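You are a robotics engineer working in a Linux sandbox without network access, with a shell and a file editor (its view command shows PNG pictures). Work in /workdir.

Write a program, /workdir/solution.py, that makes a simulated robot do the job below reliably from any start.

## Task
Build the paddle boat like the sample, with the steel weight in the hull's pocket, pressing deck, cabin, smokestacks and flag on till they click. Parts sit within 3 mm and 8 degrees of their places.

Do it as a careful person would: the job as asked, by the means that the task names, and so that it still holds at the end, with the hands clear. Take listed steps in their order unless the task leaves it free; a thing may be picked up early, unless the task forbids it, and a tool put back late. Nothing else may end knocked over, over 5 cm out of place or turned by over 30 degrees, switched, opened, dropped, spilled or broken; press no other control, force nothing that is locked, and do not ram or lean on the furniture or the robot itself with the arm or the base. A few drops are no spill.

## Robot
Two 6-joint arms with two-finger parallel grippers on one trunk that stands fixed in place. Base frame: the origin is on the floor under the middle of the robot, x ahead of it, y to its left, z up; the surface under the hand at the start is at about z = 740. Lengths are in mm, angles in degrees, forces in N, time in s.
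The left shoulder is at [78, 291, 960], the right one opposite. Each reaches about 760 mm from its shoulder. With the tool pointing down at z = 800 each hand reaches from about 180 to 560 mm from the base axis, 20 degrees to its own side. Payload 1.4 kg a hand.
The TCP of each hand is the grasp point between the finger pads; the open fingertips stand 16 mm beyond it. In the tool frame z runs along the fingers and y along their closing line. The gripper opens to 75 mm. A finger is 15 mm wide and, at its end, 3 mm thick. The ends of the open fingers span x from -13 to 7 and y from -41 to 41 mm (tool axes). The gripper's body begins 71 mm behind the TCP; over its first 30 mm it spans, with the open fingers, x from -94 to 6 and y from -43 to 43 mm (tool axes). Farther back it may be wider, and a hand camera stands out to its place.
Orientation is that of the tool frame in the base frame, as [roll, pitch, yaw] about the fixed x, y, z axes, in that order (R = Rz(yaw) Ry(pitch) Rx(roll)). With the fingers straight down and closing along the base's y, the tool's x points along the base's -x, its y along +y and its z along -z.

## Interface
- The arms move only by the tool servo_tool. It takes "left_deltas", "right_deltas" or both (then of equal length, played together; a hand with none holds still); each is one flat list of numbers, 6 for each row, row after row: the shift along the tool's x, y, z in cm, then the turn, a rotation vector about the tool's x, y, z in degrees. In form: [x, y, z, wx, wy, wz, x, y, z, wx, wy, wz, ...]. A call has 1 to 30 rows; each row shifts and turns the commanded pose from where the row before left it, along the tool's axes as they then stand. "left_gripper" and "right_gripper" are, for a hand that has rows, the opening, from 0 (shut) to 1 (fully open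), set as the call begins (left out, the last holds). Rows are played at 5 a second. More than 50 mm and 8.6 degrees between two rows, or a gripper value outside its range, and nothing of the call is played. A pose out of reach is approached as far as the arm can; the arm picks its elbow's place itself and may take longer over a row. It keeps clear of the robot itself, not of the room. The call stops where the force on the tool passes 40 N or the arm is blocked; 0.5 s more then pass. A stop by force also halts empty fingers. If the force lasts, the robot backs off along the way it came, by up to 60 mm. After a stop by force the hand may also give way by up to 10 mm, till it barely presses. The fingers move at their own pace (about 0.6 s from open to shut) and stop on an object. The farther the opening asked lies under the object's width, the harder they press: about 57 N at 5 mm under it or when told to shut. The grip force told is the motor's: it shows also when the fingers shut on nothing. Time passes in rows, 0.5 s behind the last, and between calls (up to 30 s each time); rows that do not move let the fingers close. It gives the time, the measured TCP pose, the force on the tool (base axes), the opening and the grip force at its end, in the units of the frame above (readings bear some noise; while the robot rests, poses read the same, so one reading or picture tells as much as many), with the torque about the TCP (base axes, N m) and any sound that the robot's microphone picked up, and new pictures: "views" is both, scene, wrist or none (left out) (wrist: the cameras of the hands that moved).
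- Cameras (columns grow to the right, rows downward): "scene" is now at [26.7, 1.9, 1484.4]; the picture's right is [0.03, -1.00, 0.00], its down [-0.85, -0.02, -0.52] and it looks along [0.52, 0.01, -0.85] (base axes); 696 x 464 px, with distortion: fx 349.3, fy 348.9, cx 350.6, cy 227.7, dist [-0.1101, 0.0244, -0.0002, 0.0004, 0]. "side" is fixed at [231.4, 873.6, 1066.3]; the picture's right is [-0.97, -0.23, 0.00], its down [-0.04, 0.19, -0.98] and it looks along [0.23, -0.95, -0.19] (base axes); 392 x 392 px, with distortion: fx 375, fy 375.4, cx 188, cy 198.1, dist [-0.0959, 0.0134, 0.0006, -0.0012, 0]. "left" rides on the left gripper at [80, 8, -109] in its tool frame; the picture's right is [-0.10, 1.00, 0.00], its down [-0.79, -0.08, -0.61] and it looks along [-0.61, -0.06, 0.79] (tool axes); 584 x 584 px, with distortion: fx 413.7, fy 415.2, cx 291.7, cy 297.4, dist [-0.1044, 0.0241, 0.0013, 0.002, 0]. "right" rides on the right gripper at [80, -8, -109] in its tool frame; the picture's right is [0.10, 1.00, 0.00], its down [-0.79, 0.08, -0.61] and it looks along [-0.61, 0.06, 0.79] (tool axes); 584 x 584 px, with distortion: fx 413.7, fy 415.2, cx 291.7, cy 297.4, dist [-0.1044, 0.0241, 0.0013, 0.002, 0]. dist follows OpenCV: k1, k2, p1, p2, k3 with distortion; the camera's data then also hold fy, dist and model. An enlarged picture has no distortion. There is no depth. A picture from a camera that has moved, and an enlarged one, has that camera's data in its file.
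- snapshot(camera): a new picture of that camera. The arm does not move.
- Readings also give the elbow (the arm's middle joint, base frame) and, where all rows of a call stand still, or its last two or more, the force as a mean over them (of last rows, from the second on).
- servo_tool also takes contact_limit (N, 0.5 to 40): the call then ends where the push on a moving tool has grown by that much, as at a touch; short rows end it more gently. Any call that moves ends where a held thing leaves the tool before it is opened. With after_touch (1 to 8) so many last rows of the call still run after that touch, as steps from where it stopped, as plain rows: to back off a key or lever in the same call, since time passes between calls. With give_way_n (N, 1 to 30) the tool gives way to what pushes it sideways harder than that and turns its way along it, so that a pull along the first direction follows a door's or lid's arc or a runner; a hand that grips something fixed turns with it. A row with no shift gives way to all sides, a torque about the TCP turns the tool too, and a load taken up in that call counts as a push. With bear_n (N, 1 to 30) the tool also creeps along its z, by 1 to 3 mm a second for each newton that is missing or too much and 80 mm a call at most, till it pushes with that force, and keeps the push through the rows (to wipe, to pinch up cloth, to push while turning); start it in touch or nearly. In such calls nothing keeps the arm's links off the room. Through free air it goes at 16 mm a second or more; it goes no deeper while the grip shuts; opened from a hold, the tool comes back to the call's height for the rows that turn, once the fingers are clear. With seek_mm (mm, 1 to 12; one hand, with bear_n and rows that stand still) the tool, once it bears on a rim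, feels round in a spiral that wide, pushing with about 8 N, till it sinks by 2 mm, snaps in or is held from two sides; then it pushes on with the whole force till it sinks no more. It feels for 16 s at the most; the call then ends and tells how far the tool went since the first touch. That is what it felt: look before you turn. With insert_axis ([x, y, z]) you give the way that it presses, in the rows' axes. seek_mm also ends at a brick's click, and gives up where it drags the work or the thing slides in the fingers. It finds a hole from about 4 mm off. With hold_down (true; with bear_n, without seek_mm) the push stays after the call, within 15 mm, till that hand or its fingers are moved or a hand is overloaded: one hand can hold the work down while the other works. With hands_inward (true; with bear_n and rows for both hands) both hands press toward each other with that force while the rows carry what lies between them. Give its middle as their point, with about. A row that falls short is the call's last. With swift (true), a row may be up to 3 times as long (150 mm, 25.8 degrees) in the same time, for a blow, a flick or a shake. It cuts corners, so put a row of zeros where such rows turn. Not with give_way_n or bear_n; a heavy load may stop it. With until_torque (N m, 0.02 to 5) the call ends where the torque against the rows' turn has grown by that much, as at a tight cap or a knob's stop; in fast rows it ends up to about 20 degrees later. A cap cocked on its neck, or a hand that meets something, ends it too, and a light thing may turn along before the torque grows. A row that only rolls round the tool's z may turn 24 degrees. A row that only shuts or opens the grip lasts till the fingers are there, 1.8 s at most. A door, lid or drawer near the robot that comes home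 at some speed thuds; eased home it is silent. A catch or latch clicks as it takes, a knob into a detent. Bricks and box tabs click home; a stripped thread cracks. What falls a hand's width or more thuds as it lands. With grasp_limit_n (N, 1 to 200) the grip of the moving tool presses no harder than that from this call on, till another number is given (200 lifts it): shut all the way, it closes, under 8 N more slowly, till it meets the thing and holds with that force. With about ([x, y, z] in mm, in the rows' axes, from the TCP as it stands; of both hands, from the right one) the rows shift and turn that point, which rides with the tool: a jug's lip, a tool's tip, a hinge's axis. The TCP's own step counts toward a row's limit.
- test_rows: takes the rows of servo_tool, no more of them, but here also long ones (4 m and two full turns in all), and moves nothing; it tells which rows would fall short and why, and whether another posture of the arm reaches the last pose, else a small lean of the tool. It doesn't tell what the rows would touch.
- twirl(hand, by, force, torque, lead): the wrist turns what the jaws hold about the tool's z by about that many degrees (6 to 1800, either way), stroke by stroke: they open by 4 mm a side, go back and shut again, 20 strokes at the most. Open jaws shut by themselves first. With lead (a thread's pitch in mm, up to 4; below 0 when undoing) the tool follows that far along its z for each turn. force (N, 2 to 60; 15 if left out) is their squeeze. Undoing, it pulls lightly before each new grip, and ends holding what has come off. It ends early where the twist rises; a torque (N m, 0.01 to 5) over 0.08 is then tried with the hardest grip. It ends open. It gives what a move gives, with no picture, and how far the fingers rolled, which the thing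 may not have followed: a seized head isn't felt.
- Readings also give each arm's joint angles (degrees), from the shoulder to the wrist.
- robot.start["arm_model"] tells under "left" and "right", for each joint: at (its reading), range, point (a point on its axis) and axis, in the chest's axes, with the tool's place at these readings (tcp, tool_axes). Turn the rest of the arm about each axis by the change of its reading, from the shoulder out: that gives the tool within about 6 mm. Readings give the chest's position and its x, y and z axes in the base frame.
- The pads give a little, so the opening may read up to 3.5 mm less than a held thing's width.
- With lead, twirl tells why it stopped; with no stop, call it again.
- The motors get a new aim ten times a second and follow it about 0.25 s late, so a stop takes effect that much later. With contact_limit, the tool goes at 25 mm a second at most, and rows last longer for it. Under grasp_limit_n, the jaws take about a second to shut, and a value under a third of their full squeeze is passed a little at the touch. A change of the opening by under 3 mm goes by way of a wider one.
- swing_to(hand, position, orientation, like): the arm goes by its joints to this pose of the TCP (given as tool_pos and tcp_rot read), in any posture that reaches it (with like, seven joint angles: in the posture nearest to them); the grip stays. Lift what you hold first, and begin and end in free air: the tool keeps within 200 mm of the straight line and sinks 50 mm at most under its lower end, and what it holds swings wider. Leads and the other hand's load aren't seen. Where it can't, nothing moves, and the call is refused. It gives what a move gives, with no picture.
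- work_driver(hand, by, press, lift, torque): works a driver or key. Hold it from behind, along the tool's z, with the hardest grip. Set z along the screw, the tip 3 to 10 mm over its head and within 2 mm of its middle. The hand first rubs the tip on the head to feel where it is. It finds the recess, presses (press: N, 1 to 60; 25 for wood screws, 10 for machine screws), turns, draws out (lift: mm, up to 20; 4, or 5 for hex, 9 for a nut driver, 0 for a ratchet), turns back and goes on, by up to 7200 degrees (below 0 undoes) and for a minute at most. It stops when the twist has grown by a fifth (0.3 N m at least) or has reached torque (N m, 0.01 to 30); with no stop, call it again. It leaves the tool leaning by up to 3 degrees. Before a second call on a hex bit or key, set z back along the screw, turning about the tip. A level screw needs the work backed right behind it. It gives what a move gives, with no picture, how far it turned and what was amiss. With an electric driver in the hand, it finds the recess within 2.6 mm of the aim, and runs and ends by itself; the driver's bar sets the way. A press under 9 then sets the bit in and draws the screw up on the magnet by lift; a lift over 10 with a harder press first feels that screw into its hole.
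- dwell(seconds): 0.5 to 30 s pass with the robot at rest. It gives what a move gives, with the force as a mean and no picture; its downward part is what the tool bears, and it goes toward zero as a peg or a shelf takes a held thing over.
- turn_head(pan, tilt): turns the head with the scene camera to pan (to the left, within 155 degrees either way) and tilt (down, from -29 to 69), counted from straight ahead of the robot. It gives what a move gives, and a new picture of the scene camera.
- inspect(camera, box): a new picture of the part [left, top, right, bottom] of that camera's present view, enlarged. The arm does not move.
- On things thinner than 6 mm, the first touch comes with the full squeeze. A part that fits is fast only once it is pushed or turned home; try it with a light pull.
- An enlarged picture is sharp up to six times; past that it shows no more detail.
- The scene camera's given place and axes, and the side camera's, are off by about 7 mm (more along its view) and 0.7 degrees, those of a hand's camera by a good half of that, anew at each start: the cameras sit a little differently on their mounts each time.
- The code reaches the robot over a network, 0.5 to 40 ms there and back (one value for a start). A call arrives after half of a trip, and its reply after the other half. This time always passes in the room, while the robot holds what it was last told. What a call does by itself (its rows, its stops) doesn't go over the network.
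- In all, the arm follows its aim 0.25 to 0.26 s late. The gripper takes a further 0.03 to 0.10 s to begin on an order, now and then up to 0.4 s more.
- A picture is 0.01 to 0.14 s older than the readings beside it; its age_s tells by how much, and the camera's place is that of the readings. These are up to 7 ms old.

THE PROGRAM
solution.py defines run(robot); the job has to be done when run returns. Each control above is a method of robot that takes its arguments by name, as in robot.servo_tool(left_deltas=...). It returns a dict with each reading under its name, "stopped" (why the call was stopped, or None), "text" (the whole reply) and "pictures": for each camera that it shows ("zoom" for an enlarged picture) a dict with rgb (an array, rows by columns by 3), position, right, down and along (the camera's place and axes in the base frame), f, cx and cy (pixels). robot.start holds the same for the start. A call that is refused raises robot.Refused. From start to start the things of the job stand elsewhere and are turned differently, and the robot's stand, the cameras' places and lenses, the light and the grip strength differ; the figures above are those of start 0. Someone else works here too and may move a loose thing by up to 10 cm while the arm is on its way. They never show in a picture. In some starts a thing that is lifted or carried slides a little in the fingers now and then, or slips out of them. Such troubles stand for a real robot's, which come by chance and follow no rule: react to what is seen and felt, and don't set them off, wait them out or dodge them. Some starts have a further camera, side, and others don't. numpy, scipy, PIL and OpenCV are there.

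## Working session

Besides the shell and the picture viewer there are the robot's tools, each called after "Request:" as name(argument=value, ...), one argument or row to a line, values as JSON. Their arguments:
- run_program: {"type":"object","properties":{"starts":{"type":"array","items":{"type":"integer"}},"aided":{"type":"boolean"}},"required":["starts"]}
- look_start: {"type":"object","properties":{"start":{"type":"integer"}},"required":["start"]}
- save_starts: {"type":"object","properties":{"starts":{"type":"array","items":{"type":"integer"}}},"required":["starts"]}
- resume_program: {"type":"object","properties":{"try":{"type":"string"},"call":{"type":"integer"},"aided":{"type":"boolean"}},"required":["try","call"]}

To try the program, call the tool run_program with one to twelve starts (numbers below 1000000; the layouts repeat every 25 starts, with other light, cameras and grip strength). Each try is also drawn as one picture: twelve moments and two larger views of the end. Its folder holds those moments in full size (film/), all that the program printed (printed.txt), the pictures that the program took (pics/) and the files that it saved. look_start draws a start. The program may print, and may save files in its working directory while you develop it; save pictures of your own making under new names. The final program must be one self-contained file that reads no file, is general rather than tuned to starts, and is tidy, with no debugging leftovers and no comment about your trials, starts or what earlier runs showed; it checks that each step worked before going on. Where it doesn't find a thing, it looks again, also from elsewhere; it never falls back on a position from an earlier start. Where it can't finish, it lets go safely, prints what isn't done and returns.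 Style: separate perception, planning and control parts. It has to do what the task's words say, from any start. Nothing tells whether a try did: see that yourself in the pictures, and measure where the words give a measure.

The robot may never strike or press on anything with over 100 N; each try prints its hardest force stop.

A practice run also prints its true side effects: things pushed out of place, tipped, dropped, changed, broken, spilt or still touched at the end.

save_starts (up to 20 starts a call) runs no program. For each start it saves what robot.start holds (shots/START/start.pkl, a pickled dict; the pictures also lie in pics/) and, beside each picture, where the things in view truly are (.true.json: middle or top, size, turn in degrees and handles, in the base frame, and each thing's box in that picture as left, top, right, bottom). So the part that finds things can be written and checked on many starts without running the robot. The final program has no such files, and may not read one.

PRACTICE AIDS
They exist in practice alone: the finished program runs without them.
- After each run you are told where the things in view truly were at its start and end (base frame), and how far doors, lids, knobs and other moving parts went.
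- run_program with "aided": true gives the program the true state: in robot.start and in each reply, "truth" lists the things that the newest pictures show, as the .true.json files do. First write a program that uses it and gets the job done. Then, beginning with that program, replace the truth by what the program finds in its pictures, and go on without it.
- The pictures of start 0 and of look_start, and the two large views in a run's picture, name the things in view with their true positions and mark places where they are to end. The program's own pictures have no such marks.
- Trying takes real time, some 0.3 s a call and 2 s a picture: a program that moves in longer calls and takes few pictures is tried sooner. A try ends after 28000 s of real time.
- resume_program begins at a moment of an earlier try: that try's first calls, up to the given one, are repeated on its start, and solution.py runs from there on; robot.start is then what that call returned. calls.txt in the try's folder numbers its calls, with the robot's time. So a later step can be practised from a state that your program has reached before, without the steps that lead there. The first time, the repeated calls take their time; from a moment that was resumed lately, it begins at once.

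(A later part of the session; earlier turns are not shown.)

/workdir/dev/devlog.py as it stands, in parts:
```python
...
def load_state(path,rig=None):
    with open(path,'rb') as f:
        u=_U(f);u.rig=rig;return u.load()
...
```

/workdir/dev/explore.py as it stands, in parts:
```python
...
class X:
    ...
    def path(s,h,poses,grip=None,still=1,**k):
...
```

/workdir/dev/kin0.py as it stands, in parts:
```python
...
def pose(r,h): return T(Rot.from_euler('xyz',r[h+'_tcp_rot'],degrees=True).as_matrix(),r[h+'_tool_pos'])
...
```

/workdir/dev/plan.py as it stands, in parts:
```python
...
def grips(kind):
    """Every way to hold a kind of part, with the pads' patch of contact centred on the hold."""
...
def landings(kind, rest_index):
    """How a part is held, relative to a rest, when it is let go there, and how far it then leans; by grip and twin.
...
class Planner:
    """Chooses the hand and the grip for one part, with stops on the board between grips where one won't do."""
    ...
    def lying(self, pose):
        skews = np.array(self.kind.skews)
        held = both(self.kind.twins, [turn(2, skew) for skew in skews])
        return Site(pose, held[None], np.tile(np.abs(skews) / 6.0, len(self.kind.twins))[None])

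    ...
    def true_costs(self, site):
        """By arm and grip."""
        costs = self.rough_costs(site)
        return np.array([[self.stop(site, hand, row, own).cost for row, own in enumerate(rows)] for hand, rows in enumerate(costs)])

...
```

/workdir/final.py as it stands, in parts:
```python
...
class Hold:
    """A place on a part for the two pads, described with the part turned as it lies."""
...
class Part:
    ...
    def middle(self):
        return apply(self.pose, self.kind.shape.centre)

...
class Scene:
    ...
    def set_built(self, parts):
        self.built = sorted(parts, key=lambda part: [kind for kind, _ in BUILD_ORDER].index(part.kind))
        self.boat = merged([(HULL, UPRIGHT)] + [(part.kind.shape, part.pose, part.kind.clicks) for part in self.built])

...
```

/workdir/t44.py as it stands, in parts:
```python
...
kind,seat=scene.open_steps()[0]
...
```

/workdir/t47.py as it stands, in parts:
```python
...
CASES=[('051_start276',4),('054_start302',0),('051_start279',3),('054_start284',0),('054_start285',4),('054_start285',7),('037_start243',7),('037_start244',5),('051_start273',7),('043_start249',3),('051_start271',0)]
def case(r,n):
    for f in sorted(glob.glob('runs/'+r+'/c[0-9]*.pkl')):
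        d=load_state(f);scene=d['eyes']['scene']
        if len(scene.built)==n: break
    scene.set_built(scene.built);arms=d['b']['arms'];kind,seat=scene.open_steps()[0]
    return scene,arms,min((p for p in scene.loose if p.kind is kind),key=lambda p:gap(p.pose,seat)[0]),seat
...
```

```bash
cd /workdir; cat dev/models.py; cat dev/kin.py
```

```text
from dataclasses import dataclass
from shapes import *

# All places are in the hull's frame: origin on the board under its middle, x to the bow, y away from the robot.
BOARD_HEIGHT = 752.0
BOARD, TABLE = (-371.0, 383.0, -135.0, 119.5), (-393.0, 490.0, -178.0, 170.0)
TABLE_TOP = -12.0
SAMPLE = shift(249.0, 70.0)
HALF_OUTLINE = np.array([(-77, 21), (-69, 29), (23, 29), (51, 21), (71, 8), (77, 2)], float)
OUTLINE = np.vstack([HALF_OUTLINE * [1, -1], HALF_OUTLINE[::-1]])
AXLE_X = -19.0


def hull_shape():
    shape, inner = Shape(3.0), inset(OUTLINE, 3.0)
    foot, floor, notch, flare, top = 0.6, 3.4, 16.6, 25.0, 27.6
    shape.slab(OUTLINE, foot, floor, BLUE)
    shape.rim(OUTLINE, foot, BLUE, up=-1.0)
    shape.corners(OUTLINE, foot, top, BLUE)
    shape.rim(inner, floor, BLUE, outward=-1.0)
    for a, b, c, d in zip(OUTLINE, np.roll(OUTLINE, -1, 0), np.roll(inner, -1, 0), inner):
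        normal = np.array([b[1] - a[1], a[0] - b[0], 0])
        if a[1] != b[1]:
            shape.slab([a, b, c, d], foot, top, BLUE)
            shape.edge([*a, top], [*b, top], [0, 0, 1], normal, BLUE)
            shape.edge([*d, top], [*c, top], [0, 0, 1], -normal, BLUE)
            continue
        shape.slab(rectangle(AXLE_X - 4, AXLE_X + 4, a[1], d[1]), foot, notch, BLUE)
        for ends in ((a, d), (b, c)):
            side = np.sign(ends[0][0] - AXLE_X)
            cut = [(AXLE_X + 7.3 * side, top), (AXLE_X + 4 * side, flare), (AXLE_X + 4 * side, notch), (AXLE_X, notch)]
            shape.solid([[x, end[1], z] for end in ends
                         for x, z in cut[:2] + [(cut[1][0], foot), (end[0], foot), (end[0], top)]], BLUE)
            for end, facing in zip(ends, (normal, -normal)):
                for (x0, z0), (x1, z1) in zip([(end[0], top)] + cut, cut):
                    shape.edge([x0, end[1], z0], [x1, end[1], z1], [side * (z1 - z0), 0, side * (x0 - x1)], facing, BLUE)
    bracket = np.array([(23.4, -12.4), (23.4, 12.4), (12.3, 12.4), (12.3, 9.7), (20.7, 9.7), (20.7, -9.7),
                        (12.3, -9.7), (12.3, -12.4)])
    for side in (-1, 1):
        shape.rim(bracket * side + [AXLE_X, 0], 7.3, BLUE)
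        for wall in (rectangle(20.7, 23.4, -12.4, 12.4), rectangle(12.3, 20.7, 9.7, 12.4), rectangle(12.3, 20.7, -12.4, -9.7)):
            shape.slab(wall * side + [AXLE_X, 0], foot, 7.3, BLUE)
        shape.slab(rectangle(77.5, 84, -14, 14) * side, 0, 8, WOOD)
        for x in (-56, 14):
            shape.slab(rectangle(x - 9, x + 9, 29.5 * side, 36.5 * side), 0, 8, WOOD)
    return shape.done()


def weight_shape():
    shape = Shape()
    corners = np.array([(x, y, z) for x in (-1, 1) for y in (-1, 1) for z in (-1, 1)])
    shape.polyhedron(np.vstack([corners * ((20, 9, 5.5) - 0.6 * bevel) for bevel in 1 - np.eye(3)]), STEEL)
    return shape.done()


def axle_shape():
    shape = Shape(2.5)
    shape.lathe([(3, -32), (3, 32)], STEEL, turn(0, -90), sides=16)
    for end in (turn(0, -90), turn(0, 90)):
        shape.lathe([(18, 32), (18, 34)], RED, end, sides=32)
        shape.lathe([(18, 44), (18, 46)], RED, end, sides=32)
        shape.solid(apply(end, [[16 * np.cos(a), 16 * np.sin(a), z] for a in np.arange(8) * np.pi / 4 for z in (32, 46)]), RED)
    return shape.done()


def deck_shape():
    shape = Shape(3.0)
    shape.prism(OUTLINE, -2, 0, WHITE)
    shape.slab(inset(OUTLINE, 3.5), -6, -2, WHITE)
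    shape.prism(rectangle(-28.8, 14.8, -13.9, 13.9), 0, 11.7, WHITE, rooted=True)
    shape.lathe(peg(3.9, 0, 17.7, (1.1, 1.5)), WHITE, shift(-59), rooted=True, sides=16)
    shape.lathe(peg(3.0, 0, 8.8, (1.1, 1.5)), WHITE, shift(45), rooted=True, sides=16)
    return shape.done()


def ring_shape():
    shape = Shape()
    shape.lathe([(12, -5), (14, -3), (14, 3), (12, 5), (7.5, 5), (5.5, 3), (5.5, -3), (7.5, -5)], ORANGE, hollow=True, sides=32)
    return shape.done()


def cabin_shape():
    shape = Shape(2.5)
    shape.prism(rectangle(-25.9, 25.9, -18, 18), 0.4, 21.8, YELLOW)
    shape.prism(rectangle(-28, 28, -20, 20), 21.8, 23.7, YELLOW)
    for side in (-1, 1):
        shape.lathe(peg(3.9, 23.7, 32.2, (1.15, 2.1)), YELLOW, shift(15 * side), rooted=True, sides=12)
        for x in (-14, 0, 14):
            shape.disc(shift(x, 18.4 * side, 13.1) @ turn(0, -90 * side), 4.65, NAVY)
        for y in (-7, 7):
            shape.disc(shift(26.3 * side, y, 13.1) @ turn(1, 90 * side), 4.65, NAVY)
    return shape.done()


def stack_shape():
    shape = Shape()
    shape.lathe([(8.9, 0.1), (8.9, 21.9)], RED, sides=32)
    shape.lathe([(9.47, 21.9), (9.47, 26.7), (9.1, 27.05)], BLACK, sides=32)
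    return shape.done()


def flag_shape():
    shape = Shape()
    shape.lathe([(8.05, 0.1), (8.05, 14.9)], WHITE)
    shape.lathe(peg(2.0, 14.9, 47, (0.8, 1.0)), WHITE, rooted=True, sides=16)
    shape.polyhedron([[x, y, z] for y in (-1, 1) for x, z in ((1.5, 29.1), (1.5, 45.1), (21.3, 38.1))], GREEN)
    return shape.done()


def fittings_shape():
    """The low things that are fixed to the board, and the next kit's board."""
    shape = Shape()
    shape.slab(rectangle(TABLE[0] - 60, TABLE[0], *BOARD[2:]), TABLE_TOP, 0, WOOD)
    for x in (-296, -272):
        shape.slab(rectangle(x - 2.5, x + 2.5, -97, -3), 0, 3, WOOD)
    shape.slab(rectangle(272, 279, -63, -56), 0, 7, WOOD)
    shape.slab(rectangle(233, 305, -1, 17), 0, 0.2, WHITE)
    return shape.done()


def plate_shape():
    """The plate that the robot's arms stand on, in the base frame. It can reach over the table."""
    shape = Shape()
    shape.slab(rectangle(-400, 165, -435, 435), 840, 860, GREY)
    return shape.done()


# A finger's sections along the tool's z: z, front x, back x, and inner and outer y beyond half the opening.
FINGER = np.array([(-60, 8.3, -92.8, 2.8, 23.6), (-50, 7.9, -66.1, 2.1, 21.4), (-35, 7.5, -46.9, 1.2, 15.5),
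                   (-20, 7.3, -35.2, 0.76, 9.2), (-8, 6.8, -25.4, 0.3, 5.75), (2, 6.9, -17.3, -0.1, 4.2),
                   (10, 7.0, -10.6, 0.0, 2.7), (15.8, 5.7, -5.1, 0.0, 2.5)])


def finger_shape(side):
    shape = Shape()
    rings = [np.array([[front, side * inner, z], [front, side * outer, z], [back, side * outer, z], [back, side * inner, z]])
             for z, front, back, inner, outer in FINGER]
    for a, b in zip(rings, rings[1:]):
        shape.solid(np.vstack([a, b]), GREY)
        faces = [np.array([a[k - 1], a[k], b[k], b[k - 1]]) for k in range(4)]
        normals = [np.cross(f[2] - f[0], f[3] - f[1]) for f in faces]
        normals = [n * np.sign(n @ (f.mean(0) - np.vstack([a, b]).mean(0))) for n, f in zip(normals, faces)]
        for k in range(4):
            shape.edge(a[k], b[k], normals[k], normals[(k + 1) % 4], GREY, count=6)
            if b is rings[-1]:
                shape.edge(b[k - 1], b[k], normals[k], [0, 0, 1], GREY, count=3)
    return shape.done()


def carriage_shape():
    shape = Shape()
    shape.slab(rectangle(-95, 11, -70, 70), -105, -57, GREY)
    return shape.done()


def turns(axis, step):
    return [turn(axis, a) for a in range(0, 360, step)]


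UPRIGHT = np.eye(4)


@dataclass(eq=False)
class Hold:
    """A place on a part for the two pads, described with the part turned as it lies."""
    headings: tuple     # of the closing line, from y
    width: float
    band: tuple         # the heights between which the pads touch
    tips: float         # the height that the fingertips reach down to
    at: tuple = (0, 0)
    cost: float = 0.0
    firm: bool = True   # false where the hold only serves to move the part to a better place
    rest: np.ndarray = None


@dataclass(eq=False)
class Kind:
    """What the parts of one kind share."""
    name: str
    shape: Shape
    twins: np.ndarray               # the turns that leave it the same
    rests: tuple = (UPRIGHT,)       # the ways in which it can lie
    folds: int = 1                  # how often its outline repeats in a full turn when upright; 0 if it is round
    spot: tuple = ()                # the colour that it is found by, and the middle of that colour
    areas: tuple = ()               # the least and the most of that colour that shows, in square millimetres
    faces: tuple = ()               # for pale parts: rest, outline and middle of the face that is then on top
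    tries: int = 3                  # how many guesses at a sighting are worth refining
    blur: float = 0.4               # how wide its edges look
    plain: float = 0.72             # the score of a fit from which on no better one is sought
    sure: float = 0.55              # the least score of a find
    holds: tuple = ()
    skews: tuple = (0,)             # how far it may be left to the shutting pads to turn it
    lean_limit: float = 0.0         # how far it may lean when let go, and still fall into its rest
    lead: float = 0.0               # the depth of its fit
    bite: float = 2.0               # how far it must have sunk to count as started in its fit
    play: float = 0.8               # how far off it may come to its fit
    hover: float = 5.0              # how far over its fit it is lined up
    clicks: bool = False
    axis: int = None                # the axis that it is round about, if any

    def headings(self, rest):
        folds = self.folds if rest is UPRIGHT else 1
        return range(0, 360 // folds, 15) if folds else [0]

    def lean(self, M):
        """The angle between a pose and the nearest way to lie flat."""
        ups = np.array([rest[2, :3] for rest in self.rests]) @ self.twins[:, :3, :3]
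        return np.degrees(np.arccos(min(1.0, (ups @ M[2, :3]).max())))


def both(first, second):
    return np.array([a @ b for a in first for b in second])


ALL_ROUND = tuple(range(0, 360, 15))
HULL, FITTINGS, PLATE, CARRIAGE = hull_shape(), fittings_shape(), plate_shape(), carriage_shape()
FINGERS = {side: finger_shape(side) for side in (-1, 1)}
ON_EDGE, ON_END, LYING_DOWN = turn(0, 90), turn(1, 85), turn(1, 88.7)
FALLEN_FLAG = tuple(turn(1, 90) @ turn(2, a) for a in (-70, 70, 180))
WEIGHT = Kind("steel weight", weight_shape(), both(turns(2, 180), turns(0, 180)), (UPRIGHT, ON_EDGE), 2, tries=4,
              blur=1.2, plain=0.93, sure=0.8,
              faces=((UPRIGHT, rectangle(-20, 20, -9, 9), (0, 0, 5.5)), (ON_EDGE, rectangle(-20, 20, -5.5, 5.5), (0, 9, 0))),
              holds=(Hold((0,), 18, (-5.5, 5.5), -2.5),
                     Hold((90,), 40, (-5.5, 5.5), 0.7, cost=0.5),
                     Hold((90,), 40, (-5.5, 5.5), -3.0, cost=0.3),
                     Hold((90,), 40, (-9, 9), 0.0, cost=0.5, firm=False, rest=ON_EDGE),
                     Hold((0,), 11, (-9, 9), 0.0, cost=0.5, firm=False, rest=ON_EDGE)),
              skews=(0, -15, 15, -30, 30), lean_limit=40.0, lead=4.0, bite=2.5, play=1.1)
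AXLE = Kind("paddle wheel axle", axle_shape(), both(turns(2, 180), turns(1, 10)), spot=(RED, (0, 39, 0)), areas=(250, 1500),
            tries=2, lead=25.6, play=1.6, axis=1,
            holds=(Hold((90,), 6, (-1, 1), -3.8),
                   Hold((90,), 36, (-2, 2), -6.0, (0, 39), 4.0),
                   Hold((90, 270), 36, (-2, 2), -6.0, (0, 45), 6.0)))
DECK = Kind("deck", deck_shape(), UPRIGHT[None], faces=((UPRIGHT, OUTLINE, (0, 0, 0)),),
            holds=(Hold((0, 180), 28, (0, 11), 2.6, (-7, 0)),
                   Hold((90, 270), 44, (0, 11), 2.6, (-7, 0)),
                   Hold(ALL_ROUND, 8, (0, 16), 3.0, (-59, 0), 2.5, False),
                   Hold(ALL_ROUND, 6, (0, 7), 1.8, (45, 0), 3.5, False),
                   Hold(ALL_ROUND[::2], 8, (11, 16), 12.0, (-59, 0), 5.0, False)),
            lean_limit=30.0, lead=4.0, bite=0.4, hover=9.0, clicks=True)
RING = Kind("life ring", ring_shape(), both(turns(0, 180), turns(2, 15)), folds=0, spot=(ORANGE, (0, 0, 0)), areas=(150, 1100),
            holds=(Hold((0,), 28, (-3, 3), -2.4), Hold((0,), 28, (-3, 3), -0.5, cost=0.8)),
            lean_limit=30.0, lead=18.0, play=1.4, axis=2)
CABIN = Kind("cabin", cabin_shape(), np.array(turns(2, 180)), (UPRIGHT, turn(0, 85), ON_END), 2,
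             spot=(YELLOW, (0, 0, 14)), areas=(500, 4000),
             holds=(Hold((0,), 40, (21, 24), 11.0),
                    Hold((90,), 56, (21, 24), 13.0, cost=0.3),
                    Hold(ALL_ROUND, 8, (24, 30), 26.0, (15, 0), 2.5, False),
                    Hold((90, 270), 56, (-18, 18), 0.0, (0, -20), 1.0, False, turn(0, 85)),
                    Hold((0, 180), 40, (-26, 26), 8.0, (20, 0), 1.0, False, ON_END)),
             lean_limit=25.0, lead=12.0, clicks=True)
STACK = Kind("smokestack", stack_shape(), np.array(turns(2, 15)), (UPRIGHT, LYING_DOWN), 0, spot=(RED, (0, 0, 10)), areas=(25, 600),
             holds=(Hold((0,), 19, (0, 27), 9.0),
                    Hold((0,), 19, (0, 27), 16.0, cost=0.4),
                    Hold((0, 180), 19, (-2, 2), -4.5, (20, 0), 1.0, False, LYING_DOWN),
                    Hold((90, 270), 27, (-8, 8), 0.0, (13.5, 0), 1.5, False, LYING_DOWN)),
             lean_limit=15.0, lead=8.5, clicks=True, axis=2)
FLAG = Kind("flag", flag_shape(), UPRIGHT[None], (UPRIGHT,) + FALLEN_FLAG, spot=(GREEN, (8, 0, 37.5)), areas=(8, 260), tries=8,
            holds=(Hold(ALL_ROUND, 16, (0, 15), 6.0),
                   Hold(ALL_ROUND, 16, (0, 15), 8.0, cost=0.5),
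                   *(Hold((0, 180), 16, (-2, 2), -4.0, (x, 0), 1.0, False, rest) for rest in FALLEN_FLAG for x in (9, 13))),
            lean_limit=15.0, lead=9.0, bite=3.0, clicks=True)
DECK_TOP, ROOF_TOP = 30.0, 54.0
BUILD_ORDER = [(WEIGHT, shift(AXLE_X, 0, 8.5)), (AXLE, shift(AXLE_X, 0, 20)), (DECK, shift(z=DECK_TOP)),
               (RING, shift(-59, 0, DECK_TOP + 5)), (CABIN, shift(-7, 0, DECK_TOP)), (STACK, shift(-22, 0, ROOF_TOP)),
               (STACK, shift(8, 0, ROOF_TOP)), (FLAG, shift(45, 0, DECK_TOP))]
SAMPLE_BOAT = merged([(HULL, SAMPLE)] + [(kind.shape, SAMPLE @ seat) for kind, seat in BUILD_ORDER[1:]])
EMPTY_HULL = Kind("hull", HULL, UPRIGHT[None], spot=(BLUE, (-5, 0, 14)), areas=(3000, 13000))
import numpy as np
from copy import copy
from geom import *

HANDS = ("left", "right")
SIDE = {"left": -1.0, "right": 1.0}
JOINT_LOW = np.array([-148.0, -88.0, 24.0, -88.0, 2.0, -118.0])
JOINT_HIGH = np.array([173.0, 118.0, 175.0, 88.0, 178.0, 118.0])
UPPER_ARM, FOREARM, FOREARM_BEND = 264.0, np.hypot(245.0, 60.0), np.degrees(np.arctan2(60.0, 245.0))
WRIST_LINK, TOOL_LENGTH, TOOL_CRANK = 74.0, 166.3, 44.0
TOOL_DOWN = np.diag([-1.0, 1.0, -1.0, 1.0])


def arm_root(hand):
    return np.array([60.0, -300.0 * SIDE[hand], 960.0])


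def arm_links(hand, q):
    """Frames behind each of the six joints, then the tool's frame."""
    s = SIDE[hand]
    steps = (frame(None, arm_root(hand)) @ turn(2, s * q[0]),
             shift(20.0) @ turn(1, q[1]),
             shift(z=UPPER_ARM) @ turn(1, q[2] - 90),
             shift(245.0, 0, 60.0) @ turn(1, q[3] - 90),
             shift(z=-WRIST_LINK) @ turn(0, -s * (q[4] - 90)),
             turn(2, -s * q[5]),
             shift(-TOOL_CRANK, 0, -TOOL_LENGTH) @ TOOL_DOWN)
    links, M = [], np.eye(4)
    for step in steps:
        M = M @ step
        links.append(M)
    return links


def forward(hand, q):
    return arm_links(hand, q)[-1]


def solve_arm(hand, tools):
    """Joint angles for one tool frame or a stack of them; NaN where the arm is too short."""
    tools = np.asarray(tools)
    s = SIDE[hand]
    x, z, p = tools[..., :3, 0], tools[..., :3, 2], tools[..., :3, 3]
    w = p - TOOL_CRANK * x - TOOL_LENGTH * z - arm_root(hand)
    azimuth = np.arctan2(w[..., 1], w[..., 0])
    out = np.stack([np.cos(azimuth), np.sin(azimuth), 0 * azimuth], -1)
    across = np.stack([-np.sin(azimuth), np.cos(azimuth), 0 * azimuth], -1)
    lean = np.arctan2((z * out).sum(-1), -z[..., 2])
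    swing = np.arcsin(np.clip((z * across).sum(-1), -1, 1))
    ahead = out * np.cos(lean)[..., None] + np.sin(lean)[..., None] * np.array([0, 0, 1.0])
    roll = np.arctan2((x * np.cross(z, ahead)).sum(-1), -(x * ahead).sum(-1))
    r = np.hypot(w[..., 0], w[..., 1]) - 20.0 - WRIST_LINK * np.sin(lean)
    h = w[..., 2] + WRIST_LINK * np.cos(lean)
    with np.errstate(invalid="ignore"):
        bend = np.arccos((r * r + h * h - UPPER_ARM ** 2 - FOREARM ** 2) / (2 * UPPER_ARM * FOREARM))
    shoulder = np.degrees(np.arctan2(r, h) - np.arctan2(FOREARM * np.sin(bend), UPPER_ARM + FOREARM * np.cos(bend)))
    elbow = np.degrees(bend) + FOREARM_BEND
    return np.stack([s * np.degrees(azimuth), shoulder, elbow, 180 - np.degrees(lean) - shoulder - elbow,
                     90 - s * np.degrees(swing), -s * np.degrees(roll)], -1)


def joint_margin(q):
    """Degrees left to the nearest joint limit; very negative out of reach."""
    return np.nan_to_num(np.minimum(q - JOINT_LOW, JOINT_HIGH - q), nan=-999.0).min(-1)


def joint_axes(hand, links):
    s = SIDE[hand]
    axes = [s * links[0][:3, 2], links[1][:3, 1], links[2][:3, 1], links[3][:3, 1], -s * links[4][:3, 0], -s * links[5][:3, 2]]
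    return np.array(axes), np.array([link[:3, 3] for link in links[:6]])


def jacobian(hand, q, point):
    """Shift (mm) of a point in the tool's frame, and turn (degrees), for a degree at each joint; in the base's axes."""
    links = arm_links(hand, q)
    axes, origins = joint_axes(hand, links)
    return np.vstack([np.radians(np.cross(axes, apply(links[-1], point) - origins)).T, axes.T])


STIFFNESS = np.radians([80.0, 80.0, 80.0, 10.0, 10.0, 10.0])    # N m for each degree between command and joint
DEAD_BAND = np.array([0.25, 0.8, 0.65, 0.48, 0.42, 0.43])       # degrees of command that friction swallows
BACKLASH = np.array([0.155, 0.04, 0.015, 0.03, 0.07, 0.07])
FLEX = np.array([0.0, 0.045, 0.03, 0.25, 0.7, 0.0])             # degrees of unread sag for each N m
MASSES = ((1, 1.3, (0, 0, 132)), (2, 1.0, (125, 0, 45)), (3, 0.45, (30, 0, -55)), (4, 0.4, (0, 0, 0)), (5, 0.7, (0, 0, -70)))
# Balls that cover the arm down to the gripper's body: link, middle, radius.
ARM_BALLS = ([(1, (0, 0, z), 55) for z in (0, 70, 140, 200, 264)]
             + [(2, (x, 0, 60 * x / 245), 48) for x in (60, 120, 185, 245)]
             + [(3, (20, 0, -74), 42), (3, (95, 0, -74), 34), (5, (0, 0, -45), 42)])


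def sag(hand, q):
    links = arm_links(hand, q)
    axes, origins = joint_axes(hand, links)
    load = np.zeros(6)
    for link, mass, middle in MASSES:
        lever = apply(links[link], middle) - origins[:link + 1]
        load[:link + 1] += 9.81e-3 * mass * (lever[:, 0] * axes[:link + 1, 1] - lever[:, 1] * axes[:link + 1, 0])
    return FLEX * load


def push_offset(hand, q, point, force):
    """How far the joints' commands must lie beyond the joints for a point of the tool to push with a force."""
    return np.degrees(jacobian(hand, q, point)[:3].T @ force) / 1000.0 / STIFFNESS


def arm_balls(hand, q):
    links = arm_links(hand, q)
    return np.array([apply(links[link], middle) for link, middle, _ in ARM_BALLS]), np.array([b[2] for b in ARM_BALLS], float)


MODEL_SPREAD = np.array([0.4, 0.4, 0.4, 3, 3, 3, 12, 12, 10, 0.5, 0.5, 0.8, 0.6, 0.6, 0.8, 0.15, 0.15, 0.15])


class ArmModel:
    """Where the hand and its camera truly are for given readings, learnt from the camera's sightings of the boats.

    The unknowns are the joints' offsets, the error in the shoulder's place and that in the camera's mount."""

    def __init__(self, hand, base, mount):
        self.hand, self.base, self.rated_mount = hand, base, mount
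        self.errors = np.r_[np.zeros(10), -1.0, np.zeros(7)]
        self.covariance = np.diag(MODEL_SPREAD ** 2)

    def doubted(self):
        """The same model, but far less sure of itself."""
        model = copy(self)
        model.covariance = self.covariance + np.diag(np.r_[0.3 * MODEL_SPREAD[:12], np.zeros(6)] ** 2)
        return model

    def footing(self, errors=None):
        errors = self.errors if errors is None else errors
        root = shift(*arm_root(self.hand))
        return self.base @ root @ twist(errors[6:12]) @ inverse(root)

    @property
    def mount(self):
        return self.rated_mount @ twist(self.errors[12:])

    def tool(self, q):
        return self.footing() @ forward(self.hand, q + self.errors[:6] + sag(self.hand, q))

    def eye(self, q):
        return (self.tool(q) @ self.mount)[:3, 3]

    def rough_joints(self, tools):
        return solve_arm(self.hand, inverse(self.footing()) @ tools) - self.errors[:6]

    def joints(self, tool):
        q = self.rough_joints(tool)
        return q - sag(self.hand, q)

    def expect(self, q):
        """The camera's pose, its covariance, and how it changes with each unknown."""
        bent = q + sag(self.hand, q)

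        def camera(errors):
            return self.footing(errors) @ forward(self.hand, bent + errors[:6]) @ self.rated_mount @ twist(errors[12:])

        M = camera(self.errors)
        J = np.array([untwist(inverse(M) @ camera(self.errors + step)) for step in 0.01 * np.eye(18)]).T / 0.01
        return M, J @ self.covariance @ J.T + np.diag([0.6, 0.6, 0.6, 0.15, 0.15, 0.15]) ** 2, J

    def learn(self, q, seen, covariance):
        """Takes in a camera pose that was fitted with the expected one as its prior."""
        M, expected, J = self.expect(q)
        gain = self.covariance @ J.T @ np.linalg.inv(expected)
        self.errors = self.errors + gain @ untwist(inverse(M) @ seen)
        self.covariance = self.covariance - gain @ (expected - covariance) @ gain.T
        self.covariance += np.diag(np.r_[[0.02] * 6, [0.15] * 3, [0.02] * 3, [0.0] * 6] ** 2)
```

```bash
cd /workdir; cat t44.py; cat t46.py; cat t47.py; ls runs/054_start285 | head -30; cat dev/scene.py
```

```text
import sys,time;sys.path.insert(0,'dev')
from task import *
from collections import Counter
d=load_state(sys.argv[1])
scene=d['eyes']['scene'];scene.set_built(scene.built);arms=d['b']['arms']
kind,seat=scene.open_steps()[0]
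part=min((p for p in scene.loose if p.kind is kind),key=lambda p:gap(p.pose,seat)[0])
P=Planner(scene,arms,part);start=P.lying(part.pose)
rough=P.rough_costs(start).min(2);true=P.true_costs(start)
print((rough<np.inf).sum(1),(true<np.inf).sum(1))
rows=[]
for h,r in np.argwhere(rough<np.inf):
    arm,g=arms[h],P.grips[r];tool=part.pose@g.pose;q=arm.model.rough_joints(tool)
    rooms=[P.space.room(arm,q,M,g.width) for M in (tool,shift(z=12)@tool)]+[P.space.room(arm,arm.model.rough_joints(tool@shift(z=-b)),tool@shift(z=-b),g.width+7,part) for b in (0,8,20,45)]
    rows.append((min(rooms),arm.hand,tilt_of(tool),np.degrees(np.arctan2(*tool[1::-1,0])),rough[h,r],true[h,r],np.array(rooms)))
for r in sorted(rows,key=lambda r:-r[0])[:14]: print('%.1f %s tilt %.0f cam %.0f rough %.2f true %.2f'%r[:6],r[6])
import sys,glob,os;sys.path.insert(0,'dev')
from task import *
seen=set()
dirs=sorted([d for p in ('036','037','043','051','054') for d in glob.glob('runs/%s_*'%p)],reverse=True)
for r in dirs:
    n=int(r.split('start')[1])%25
    if n in seen or n%2!=int(sys.argv[1]): continue
    cs=sorted(glob.glob(r+'/c[0-9]*.pkl'))
    if len(cs)<8: continue
    seen.add(n);done=set();out=[]
    for f in cs:
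        d=load_state(f);scene=d['eyes']['scene'];scene.set_built(scene.built);arms=d['b']['arms']
        if len(scene.built) in done or not scene.open_steps(): continue
        kind,seat=scene.open_steps()[0]
        part=min((p for p in scene.loose if p.kind is kind),key=lambda p:gap(p.pose,seat)[0],default=None)
        if part is None: continue
        done.add(len(scene.built))
        P=Planner(scene,arms,part);c=P.true_costs(P.lying(part.pose))+P.grip_costs
        out.append('%s %d/%.1f'%(kind.name.split()[-1][:5],(c<np.inf).sum(),c.min()))
    print(n,r[5:],' | '.join(out),flush=True)
import sys,glob,os;sys.path.insert(0,'dev')
from task import *
import plan
CASES=[('051_start276',4),('054_start302',0),('051_start279',3),('054_start284',0),('054_start285',4),('054_start285',7),('037_start243',7),('037_start244',5),('051_start273',7),('043_start249',3),('051_start271',0)]
def case(r,n):
    for f in sorted(glob.glob('runs/'+r+'/c[0-9]*.pkl')):
        d=load_state(f);scene=d['eyes']['scene']
        if len(scene.built)==n: break
    scene.set_built(scene.built);arms=d['b']['arms'];kind,seat=scene.open_steps()[0]
    return scene,arms,min((p for p in scene.loose if p.kind is kind),key=lambda p:gap(p.pose,seat)[0]),seat
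if __name__=='__main__':
  for r,n in CASES:
    scene,arms,part,seat=case(r,n);P=Planner(scene,arms,part);site=P.lying(part.pose);rows=[]
    for arm in arms:
        for g in P.grips:
            best=None
            for k,h in enumerate(site.held[0]):
                tool=site.pose@h@g.pose
                if tool[2,2]>-0.5: continue
                q=np.array([arm.model.rough_joints(M) for M in (tool,tool@shift(z=-STANDOFF),shift(z=40)@tool)])
                m=np.nan_to_num(joint_margin(q),nan=-99)
                if m.min()<-4: continue
                room=P.space.room(arm,q[0],tool,g.width)
                if room<-6: continue
                rooms=[room]+[P.space.room(arm,arm.model.rough_joints(tool@shift(z=-b)),tool@shift(z=-b),min(75,g.width+7),Part(part.kind,site.pose@part.kind.twins[k*len(part.kind.twins)//len(site.held[0])])) for b in (0,8,20,45)]
                joint=np.minimum(q-JOINT_LOW,JOINT_HIGH-q).min(0).argmin()+1
                row=(min(min(rooms)-1.2,m.min()-2),arm.hand,g.width,tilt_of(tool),joint,m,np.array(rooms))
                best=row if best is None or row[0]>best[0] else best
            if best: rows.append(best)
    rows.sort(key=lambda r:-r[0])
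    print(r,part.kind.name,part.middle,'lean %.0f'%part.kind.lean(part.pose),[sum(x[0]>t for x in rows) for t in (0,-1,-2,-4)])
    for x in rows[:6]: print('   %.1f %s w%d tilt %.0f J%d'%x[:5],x[5],x[6],flush=True)
c025.pkl
c042.pkl
c074.pkl
c093.pkl
c126.pkl
c148.pkl
c165.pkl
c184.pkl
c208.pkl
c233.pkl
c237.pkl
c240.pkl
c243.pkl
c246.pkl
c249.pkl
c252.pkl
c255.pkl
c258.pkl
calls.txt
film
film.png
log.txt
o012_survey.jpg
o014_boats.jpg
o014_mount.jpg
o016_boats.jpg
o018_boats.jpg
o021_boats.jpg
o021_mount.jpg
o023_boats.jpg
from fit import *
from models import *
from kin import *


def within(box, points, margin=0.0):
    x, y = points[..., 0], points[..., 1]
    return (x > box[0] - margin) & (x < box[1] + margin) & (y > box[2] - margin) & (y < box[3] + margin)


def ground(points, margin=0.0):
    """Height of the board or the table under each point."""
    return np.where(within(BOARD, points, margin), 0.0, TABLE_TOP)


def off_board(point):
    """The direction that leads off the board at the edge nearest to a point."""
    x, y, _ = point
    return np.array([(-1, 0, 0), (1, 0, 0), (0, -1, 0), (0, 1, 0)])[np.argmax([BOARD[0] - x, x - BOARD[1], BOARD[2] - y, y - BOARD[3]])]


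def nearest_twin(kind, pose, seat):
    return min((seat @ twin for twin in kind.twins), key=lambda twin: gap(pose, twin)[1])


def seat_error(kind, pose, seat):
    """How a part lies off its seat: sideways and upward in mm, and the angle."""
    def off_axis(axis):
        return np.degrees(np.arccos(min(1.0, abs(pose[:3, axis] @ seat[:3, axis]))))

    angle = gap(pose, nearest_twin(kind, pose, seat))[1] if kind.axis is None else off_axis(kind.axis)
    if kind is WEIGHT:
        angle = max(off_axis(0), angle / 2)     # its roll is seen only half as well
    return np.linalg.norm(pose[:2, 3] - seat[:2, 3]), pose[2, 3] - seat[2, 3], angle


def unspun(kind, pose, like):
    """A part's pose; if the part is round, turned about its axis to lie like another."""
    return pose if kind.axis is None else pose @ turn(kind.axis, untwist(inverse(pose) @ like)[3 + kind.axis])


def along_sight(pose, eye, rise):
    """The shift along the line of sight that makes a pose rise by that much."""
    ray = pose[:3, 3] - eye
    return ray * rise / ray[2]


def laid(pose, rest):
    """A pose brought to the height and the level of a rest."""
    miss = offset(rest, pose)
    return frame(turn(2, miss[5])[:3, :3] @ rest[:3, :3], rest[:3, 3] + [*miss[:2], 0])


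def started(part, seat):
    """Whether a part lies in the fit of a seat, so that it need not be lifted."""
    aside, above, angle = seat_error(part.kind, part.pose, seat)
    if part.kind is FLAG:
        angle = FLAG.lean(part.pose)    # it can still be turned on its peg
    depth = min(part.kind.lead - part.kind.bite, 10.0 if part.kind.clicks else 3.0)
    return part.kind is not WEIGHT and aside < (4.5 if part.kind is AXLE else 2.2) and above < depth and angle < 5.0


class Part:
    def __init__(self, kind, pose, score=0.0):
        self.kind, self.pose, self.score = kind, pose, score
        self.plain = False          # whether a hand's camera has had a plain view of it
        self.felt = np.zeros(3)     # what touch has added to its seen place in the hand

    @property
    def middle(self):
        return apply(self.pose, self.kind.shape.centre)

    def body(self):
        return Body(self.kind.shape, [self.pose], matched=False)


class Scene:
    """What is known of the bench: the robot's base in the hull's frame, the loose parts and the boat so far."""

    def __init__(self, base):
        self.base, self.loose, self.built = base, [], []
        self.boat = HULL

    def set_built(self, parts):
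        self.built = sorted(parts, key=lambda part: [kind for kind, _ in BUILD_ORDER].index(part.kind))
        self.boat = merged([(HULL, UPRIGHT)] + [(part.kind.shape, part.pose, part.kind.clicks) for part in self.built])

    def loosen(self, seated):
        """Makes the boat's part in a seat count as loose again; returns that seat."""
        self.set_built(part for part in self.built if gap(part.pose, seated.pose)[0] > 1.0)
        self.loose.append(Part(seated.kind, seated.pose))
        return seated.pose

    def open_steps(self):
        return [(kind, seat) for kind, seat in BUILD_ORDER
                if not any(part.kind is kind and gap(part.pose, seat)[0] < 8.0 for part in self.built)]

    def clicks(self):
        return sum(part.kind.clicks for part in self.built)

    def levels(self):
        """The heights on the boat at which a dropped part can come to lie."""
        kinds = [part.kind for part in self.built]
        return (DECK_TOP, ROOF_TOP if CABIN in kinds else DECK_TOP + 11.7) if DECK in kinds else (5.0, HULL.high[2])

    def lacking(self, kind):
        """How many parts of a kind are not accounted for."""
        return sum(k is kind for k, _ in BUILD_ORDER) - sum(part.kind is kind for part in self.loose + self.built)

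    def bodies(self, without=None, matched=False):
        """All that can show in a picture; the two boats can serve to place the camera."""
        return ([Body(self.boat, [UPRIGHT], matched), Body(SAMPLE_BOAT, [UPRIGHT], matched), Body(PLATE, [self.base], False),
                 Body(FITTINGS, [UPRIGHT], False)] + [part.body() for part in self.loose if part is not without])

    def screened(self, points, eye):
        """Which points the robot's plate hides from an eye."""
        eye, points = apply(inverse(self.base), eye), apply(inverse(self.base), points)
        return PLATE.cast(eye, unit(points - eye))[0] < np.inf

    def hidden(self, part, eye):
        """The share of a part that the boat or the robot's plate hides from an eye."""
        points = apply(part.pose, part.kind.shape.skin[::25])
        covered = self.boat.cast(eye, unit(points - eye))[0] < np.linalg.norm(points - eye, axis=1) - 12.0
        return np.mean(covered | self.screened(points, eye))

    def arms_body(self, joints):
        """The robot's arms, as far as they hide the bench from the head."""
        shape = Shape()
        cube = np.array([(x, y, z) for x in (-1, 1) for y in (-1, 1) for z in (-1, 1)])
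        for hand, q in joints.items():
            balls = [middle + 0.65 * radius * cube for middle, radius in zip(*arm_balls(hand, q))]
            for a, b in zip(balls, balls[1:]):
                shape.solid(np.vstack([a, b]), GREY)
        return Body(shape.done(), [self.base], matched=False)


def resting(shape, M, level=None):
    """The poses in which a shape with this turn and middle can lie: flat, or leaning over the board's edge."""
    middle = apply(M, shape.centre)
    if level is not None:
        return [shift(z=level - apply(M, shape.vertices)[:, 2].min()) @ M]
    skin = apply(M, shape.skin[::1 + len(shape.skin) // 1500]) - middle
    low = skin[skin[:, 2] < skin[:, 2].min() + 2.5]
    on_board = within(BOARD, low + middle)
    poses = []
    if within(BOARD, middle + low.mean(0), 4.0):
        poses += resting(shape, M, 0.0)
    if not within(BOARD, low + middle, -6.0).any():
        poses += resting(shape, M, TABLE_TOP)
    if on_board.all() or not on_board.any():
        return poses or resting(shape, M, TABLE_TOP)
    outward = off_board(middle + low[~on_board].mean(0))
    if (low[on_board] @ outward).max() < 12:
        axis = np.cross([0, 0, 1], outward)
        for angle in np.arange(4, 46, 2):
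            R = rotvec(np.radians(angle) * axis)
            points = skin @ R.T + middle
            floor = ground(points)
            rise = floor - points[:, 2]
            if floor[rise.argmax()] < 0:
                poses.append(frame(R, middle + [0, 0, rise.max()]) @ shift(*-middle) @ M)
                break
    return poses or resting(shape, M, TABLE_TOP)


def propped(kind, M):
    """Other poses in which a part that reaches over the board's edge could lean on it."""
    points = apply(M, kind.shape.vertices)
    if within(BOARD, points).all() or not within(BOARD, points, 12.0).any():
        return []
    outward = off_board(points.mean(0))
    foot = points[np.argmax(points @ (outward - [0, 0, 0.5]))]
    return [shift(*foot[:2], TABLE_TOP) @ frame(rotvec(np.radians(angle) * np.cross([0, 0, 1], outward))) @ shift(*-foot) @ M
            for angle in ((-10, 10) if kind.lean(M) > 5.0 else (12, 24))]
```

```bash
cd /workdir; cp -r dev /tmp/dev_bak11; cat > t48.py <<'E'
import sys,glob,os,time;sys.path.insert(0,'dev')
from task import *
from t47 import *
for r,n in CASES:
    scene,arms,part,seat=case(r,n)
    built=scene.built;out=[]
    for k in (n,min(n,4),min(n,2),0):
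        scene.set_built(built[:k]);t=time.time()
        P=Planner(scene,arms,part);c=P.true_costs(P.lying(part.pose))+P.grip_costs
        out.append('%d: %d/%.1f (%.1fs)'%(k,(c<np.inf).sum(),c.min(),time.time()-t))
    print(r,part.kind.name,part.middle.round(0),' | '.join(out),flush=True)
E
python t48.py; python t44.py runs/054_start285/c233.pkl
```

```text
051_start276 cabin [-265.  144.    4.] 4: 3/3.9 (0.6s) | 4: 3/3.9 (0.3s) | 2: 3/3.9 (0.2s) | 0: 3/3.9 (0.1s)
054_start302 steel weight [-132.  132.    3.] 0: 1/6.5 (0.3s) | 0: 1/6.5 (0.1s) | 0: 1/6.5 (0.1s) | 0: 1/6.5 (0.1s)
051_start279 life ring [18. 73.  5.] 3: 4/3.8 (1.0s) | 3: 4/3.8 (1.0s) | 2: 4/3.5 (0.8s) | 0: 4/2.2 (0.5s)
054_start284 steel weight [ 21. 118.   6.] 0: 5/2.0 (0.4s) | 0: 5/2.0 (0.4s) | 0: 5/2.0 (0.4s) | 0: 5/2.0 (0.4s)
054_start285 cabin [-169.  150.    4.] 4: 2/3.9 (0.4s) | 4: 2/3.9 (0.4s) | 2: 2/3.9 (0.3s) | 0: 2/3.9 (0.2s)
054_start285 flag [94. 76. 23.] 7: 0/inf (1.1s) | 4: 17/0.5 (1.3s) | 2: 20/0.5 (0.9s) | 0: 27/0.5 (0.9s)
037_start243 flag [ 306. -144.   11.] 7: 5/2.2 (0.9s) | 4: 5/2.2 (0.8s) | 2: 5/2.2 (0.7s) | 0: 5/2.2 (0.7s)
037_start244 smokestack [-90. 114.  13.] 5: 4/1.1 (0.3s) | 4: 4/1.1 (0.3s) | 2: 4/1.1 (0.2s) | 0: 4/1.1 (0.1s)
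051_start273 flag [ 242. -151.   11.] 7: 3/1.6 (1.0s) | 4: 3/1.6 (1.0s) | 2: 3/1.6 (0.9s) | 0: 3/1.6 (0.8s)
043_start249 life ring [ 222. -139.   -7.] 3: 0/inf (1.6s) | 3: 0/inf (1.6s) | 2: 0/inf (1.4s) | 0: 0/inf (1.5s)
051_start271 steel weight [-117.   62.    6.] 0: 6/1.8 (0.2s) | 0: 6/1.8 (0.2s) | 0: 6/1.8 (0.2s) | 0: 6/1.8 (0.2s)
[30 52] [0 0]
-2.7 left tilt 35 cam -163 rough 1.10 true inf [-2.7  3.3 -2.7  2.8  5.   8.6]
-2.9 left tilt 30 cam -163 rough 2.04 true inf [-2.9 -2.9 -2.9 -2.1 -0.8  1.7]
-3.0 left tilt 30 cam -163 rough 2.10 true inf [-3.  -3.  -3.  -2.1 -0.9  1.7]
-4.1 left tilt 35 cam -163 rough 1.09 true inf [-4.1  3.3 -4.1  1.3  5.1  8.6]
-6.4 right tilt -15 cam 47 rough 1.72 true inf [-6.4 -3.3 -6.4 -6.4 -6.4 11. ]
-6.6 right tilt -15 cam 47 rough 1.74 true inf [-6.6 -3.5 -6.6 -6.6 -6.  12.5]
-7.8 left tilt 35 cam -133 rough 0.48 true inf [-7.8 -7.4 -7.8 -3.3  2.4 10.3]
-7.8 right tilt 35 cam -133 rough 1.97 true inf [-7.8 -7.4 -7.8 -3.3  2.4 10.3]
-8.7 left tilt 40 cam -163 rough 0.91 true inf [-8.7 -2.8 -8.7 -4.5  4.6 10.1]
-9.1 left tilt 40 cam -163 rough 0.90 true inf [-9.1 -4.1 -9.1 -5.3  3.4  8.7]
-9.6 left tilt 35 cam -133 rough 0.48 true inf [-9.6 -7.6 -9.6 -3.3  2.   8.9]
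-9.6 right tilt 35 cam -133 rough 1.93 true inf [-9.6 -7.6 -9.6 -3.3  2.   8.9]
-11.8 left tilt 45 cam -163 rough 0.84 true inf [-11.8  -7.8 -11.8  -6.8  -1.2   9.9]
-12.0 left tilt 30 cam -133 rough 0.81 true inf [-12.   -6.2 -12.   -6.3   4.2  10.7]
```

```bash
cd /workdir; cat > t49.py <<'E'
import sys,glob,os,time;sys.path.insert(0,'dev')
from task import *
from t47 import *
base=FLAG.holds
for extra in ([Hold(ALL_ROUND,4,(15,46),17.0,cost=2.5,firm=False)],[Hold(ALL_ROUND,4,(15,46),26.0,cost=2.5,firm=False)],[Hold(ALL_ROUND,4,(15,46),34.0,cost=2.5,firm=False)],[Hold(ALL_ROUND,16,(0,15),10.5,cost=2.5,firm=False)]):
    FLAG.holds=tuple(extra);grips.cache_clear();landings.cache_clear()
    print(extra[0].tips,len(grips(FLAG)),sorted({int(round(np.degrees(np.arctan2(g.pose[0,1],g.pose[1,1])))) for g in grips(FLAG)}))
    for r,n in [('054_start285',7),('037_start243',7),('051_start273',7)]:
        scene,arms,part,seat=case(r,n)
        P=Planner(scene,arms,part);c=P.true_costs(P.lying(part.pose))
        print('  ',r,(c<np.inf).sum(1),np.sort(c.ravel())[:5])
E
python t49.py
```

```text
17.0 48 [-180, 0]
   054_start285 [0 0] [inf inf inf inf inf]
   037_start243 [ 0 13] [0.  0.  0.  0.1 0.1]
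   051_start273 [ 4 21] [0.1 0.1 0.1 0.1 0.2]
26.0 48 [-180, 0]
   054_start285 [0 0] [inf inf inf inf inf]
   037_start243 [ 0 15] [0.  0.  0.  0.1 0.1]
   051_start273 [ 4 22] [0.1 0.1 0.1 0.1 0.2]
34.0 48 [-180, 0]
   054_start285 [0 0] [inf inf inf inf inf]
   037_start243 [ 0 15] [0.  0.  0.  0.1 0.1]
   051_start273 [ 4 23] [0.1 0.1 0.1 0.1 0.2]
10.5 236 [-180, -165, -150, -135, -120, -60, -45, -30, -15, 0, 15, 30, 45, 60, 120, 135, 150, 165]
   054_start285 [0 0] [inf inf inf inf inf]
   037_start243 [ 0 15] [0.5 0.6 1.  1.  1. ]
   051_start273 [ 2 21] [0.  0.1 0.1 0.1 0.4]
```

```bash
cd /workdir; cat > t50.py <<'E'
import sys,glob,os;sys.path.insert(0,'dev')
from task import *
seen=set()
dirs=sorted([d for p in ('036','037','043','051','054') for d in glob.glob('runs/%s_*'%p)],reverse=True)
for r in dirs:
    n=int(r.split('start')[1])%25
    if n in seen or n%2!=int(sys.argv[1]): continue
    cs=sorted(glob.glob(r+'/c[0-9]*.pkl'))
    if len(cs)<8: continue
    seen.add(n);out=[]
    for f in cs:
        d=load_state(f);scene=d['eyes']['scene']
        if len(scene.built)==2: break
    scene.set_built(scene.built);arms=d['b']['arms']
    for part in scene.loose:
        if np.linalg.norm(part.middle[:2])>230 or part.kind is DECK: continue
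        index=max(k for k,(kind,_) in enumerate(BUILD_ORDER) if kind is part.kind)
        later=copy(scene);later.set_built([Part(*s) for s in BUILD_ORDER[:index]])
        cs=[]
        for s in (scene,later):
            P=Planner(s,arms,part);c=np.sort((P.true_costs(P.lying(part.pose))+P.grip_costs).ravel());cs.append((c[0],c[4],(c<np.inf).sum()))
        if cs[1][1]>cs[0][1]+0.7 or cs[1][0]>cs[0][0]+0.7:
            print(n,r[5:],part.kind.name,part.middle.round(0),'now %.1f %.1f %d later %.1f %.1f %d'%(cs[0]+cs[1]),flush=True)
E
(python t50.py 0 > /tmp/a0.txt &  python t50.py 1 > /tmp/a1.txt; wait); cat /tmp/a0.txt /tmp/a1.txt
```

```text
10 054_start285 flag [94. 76. 23.] now 0.5 1.0 18 later inf inf 0
```

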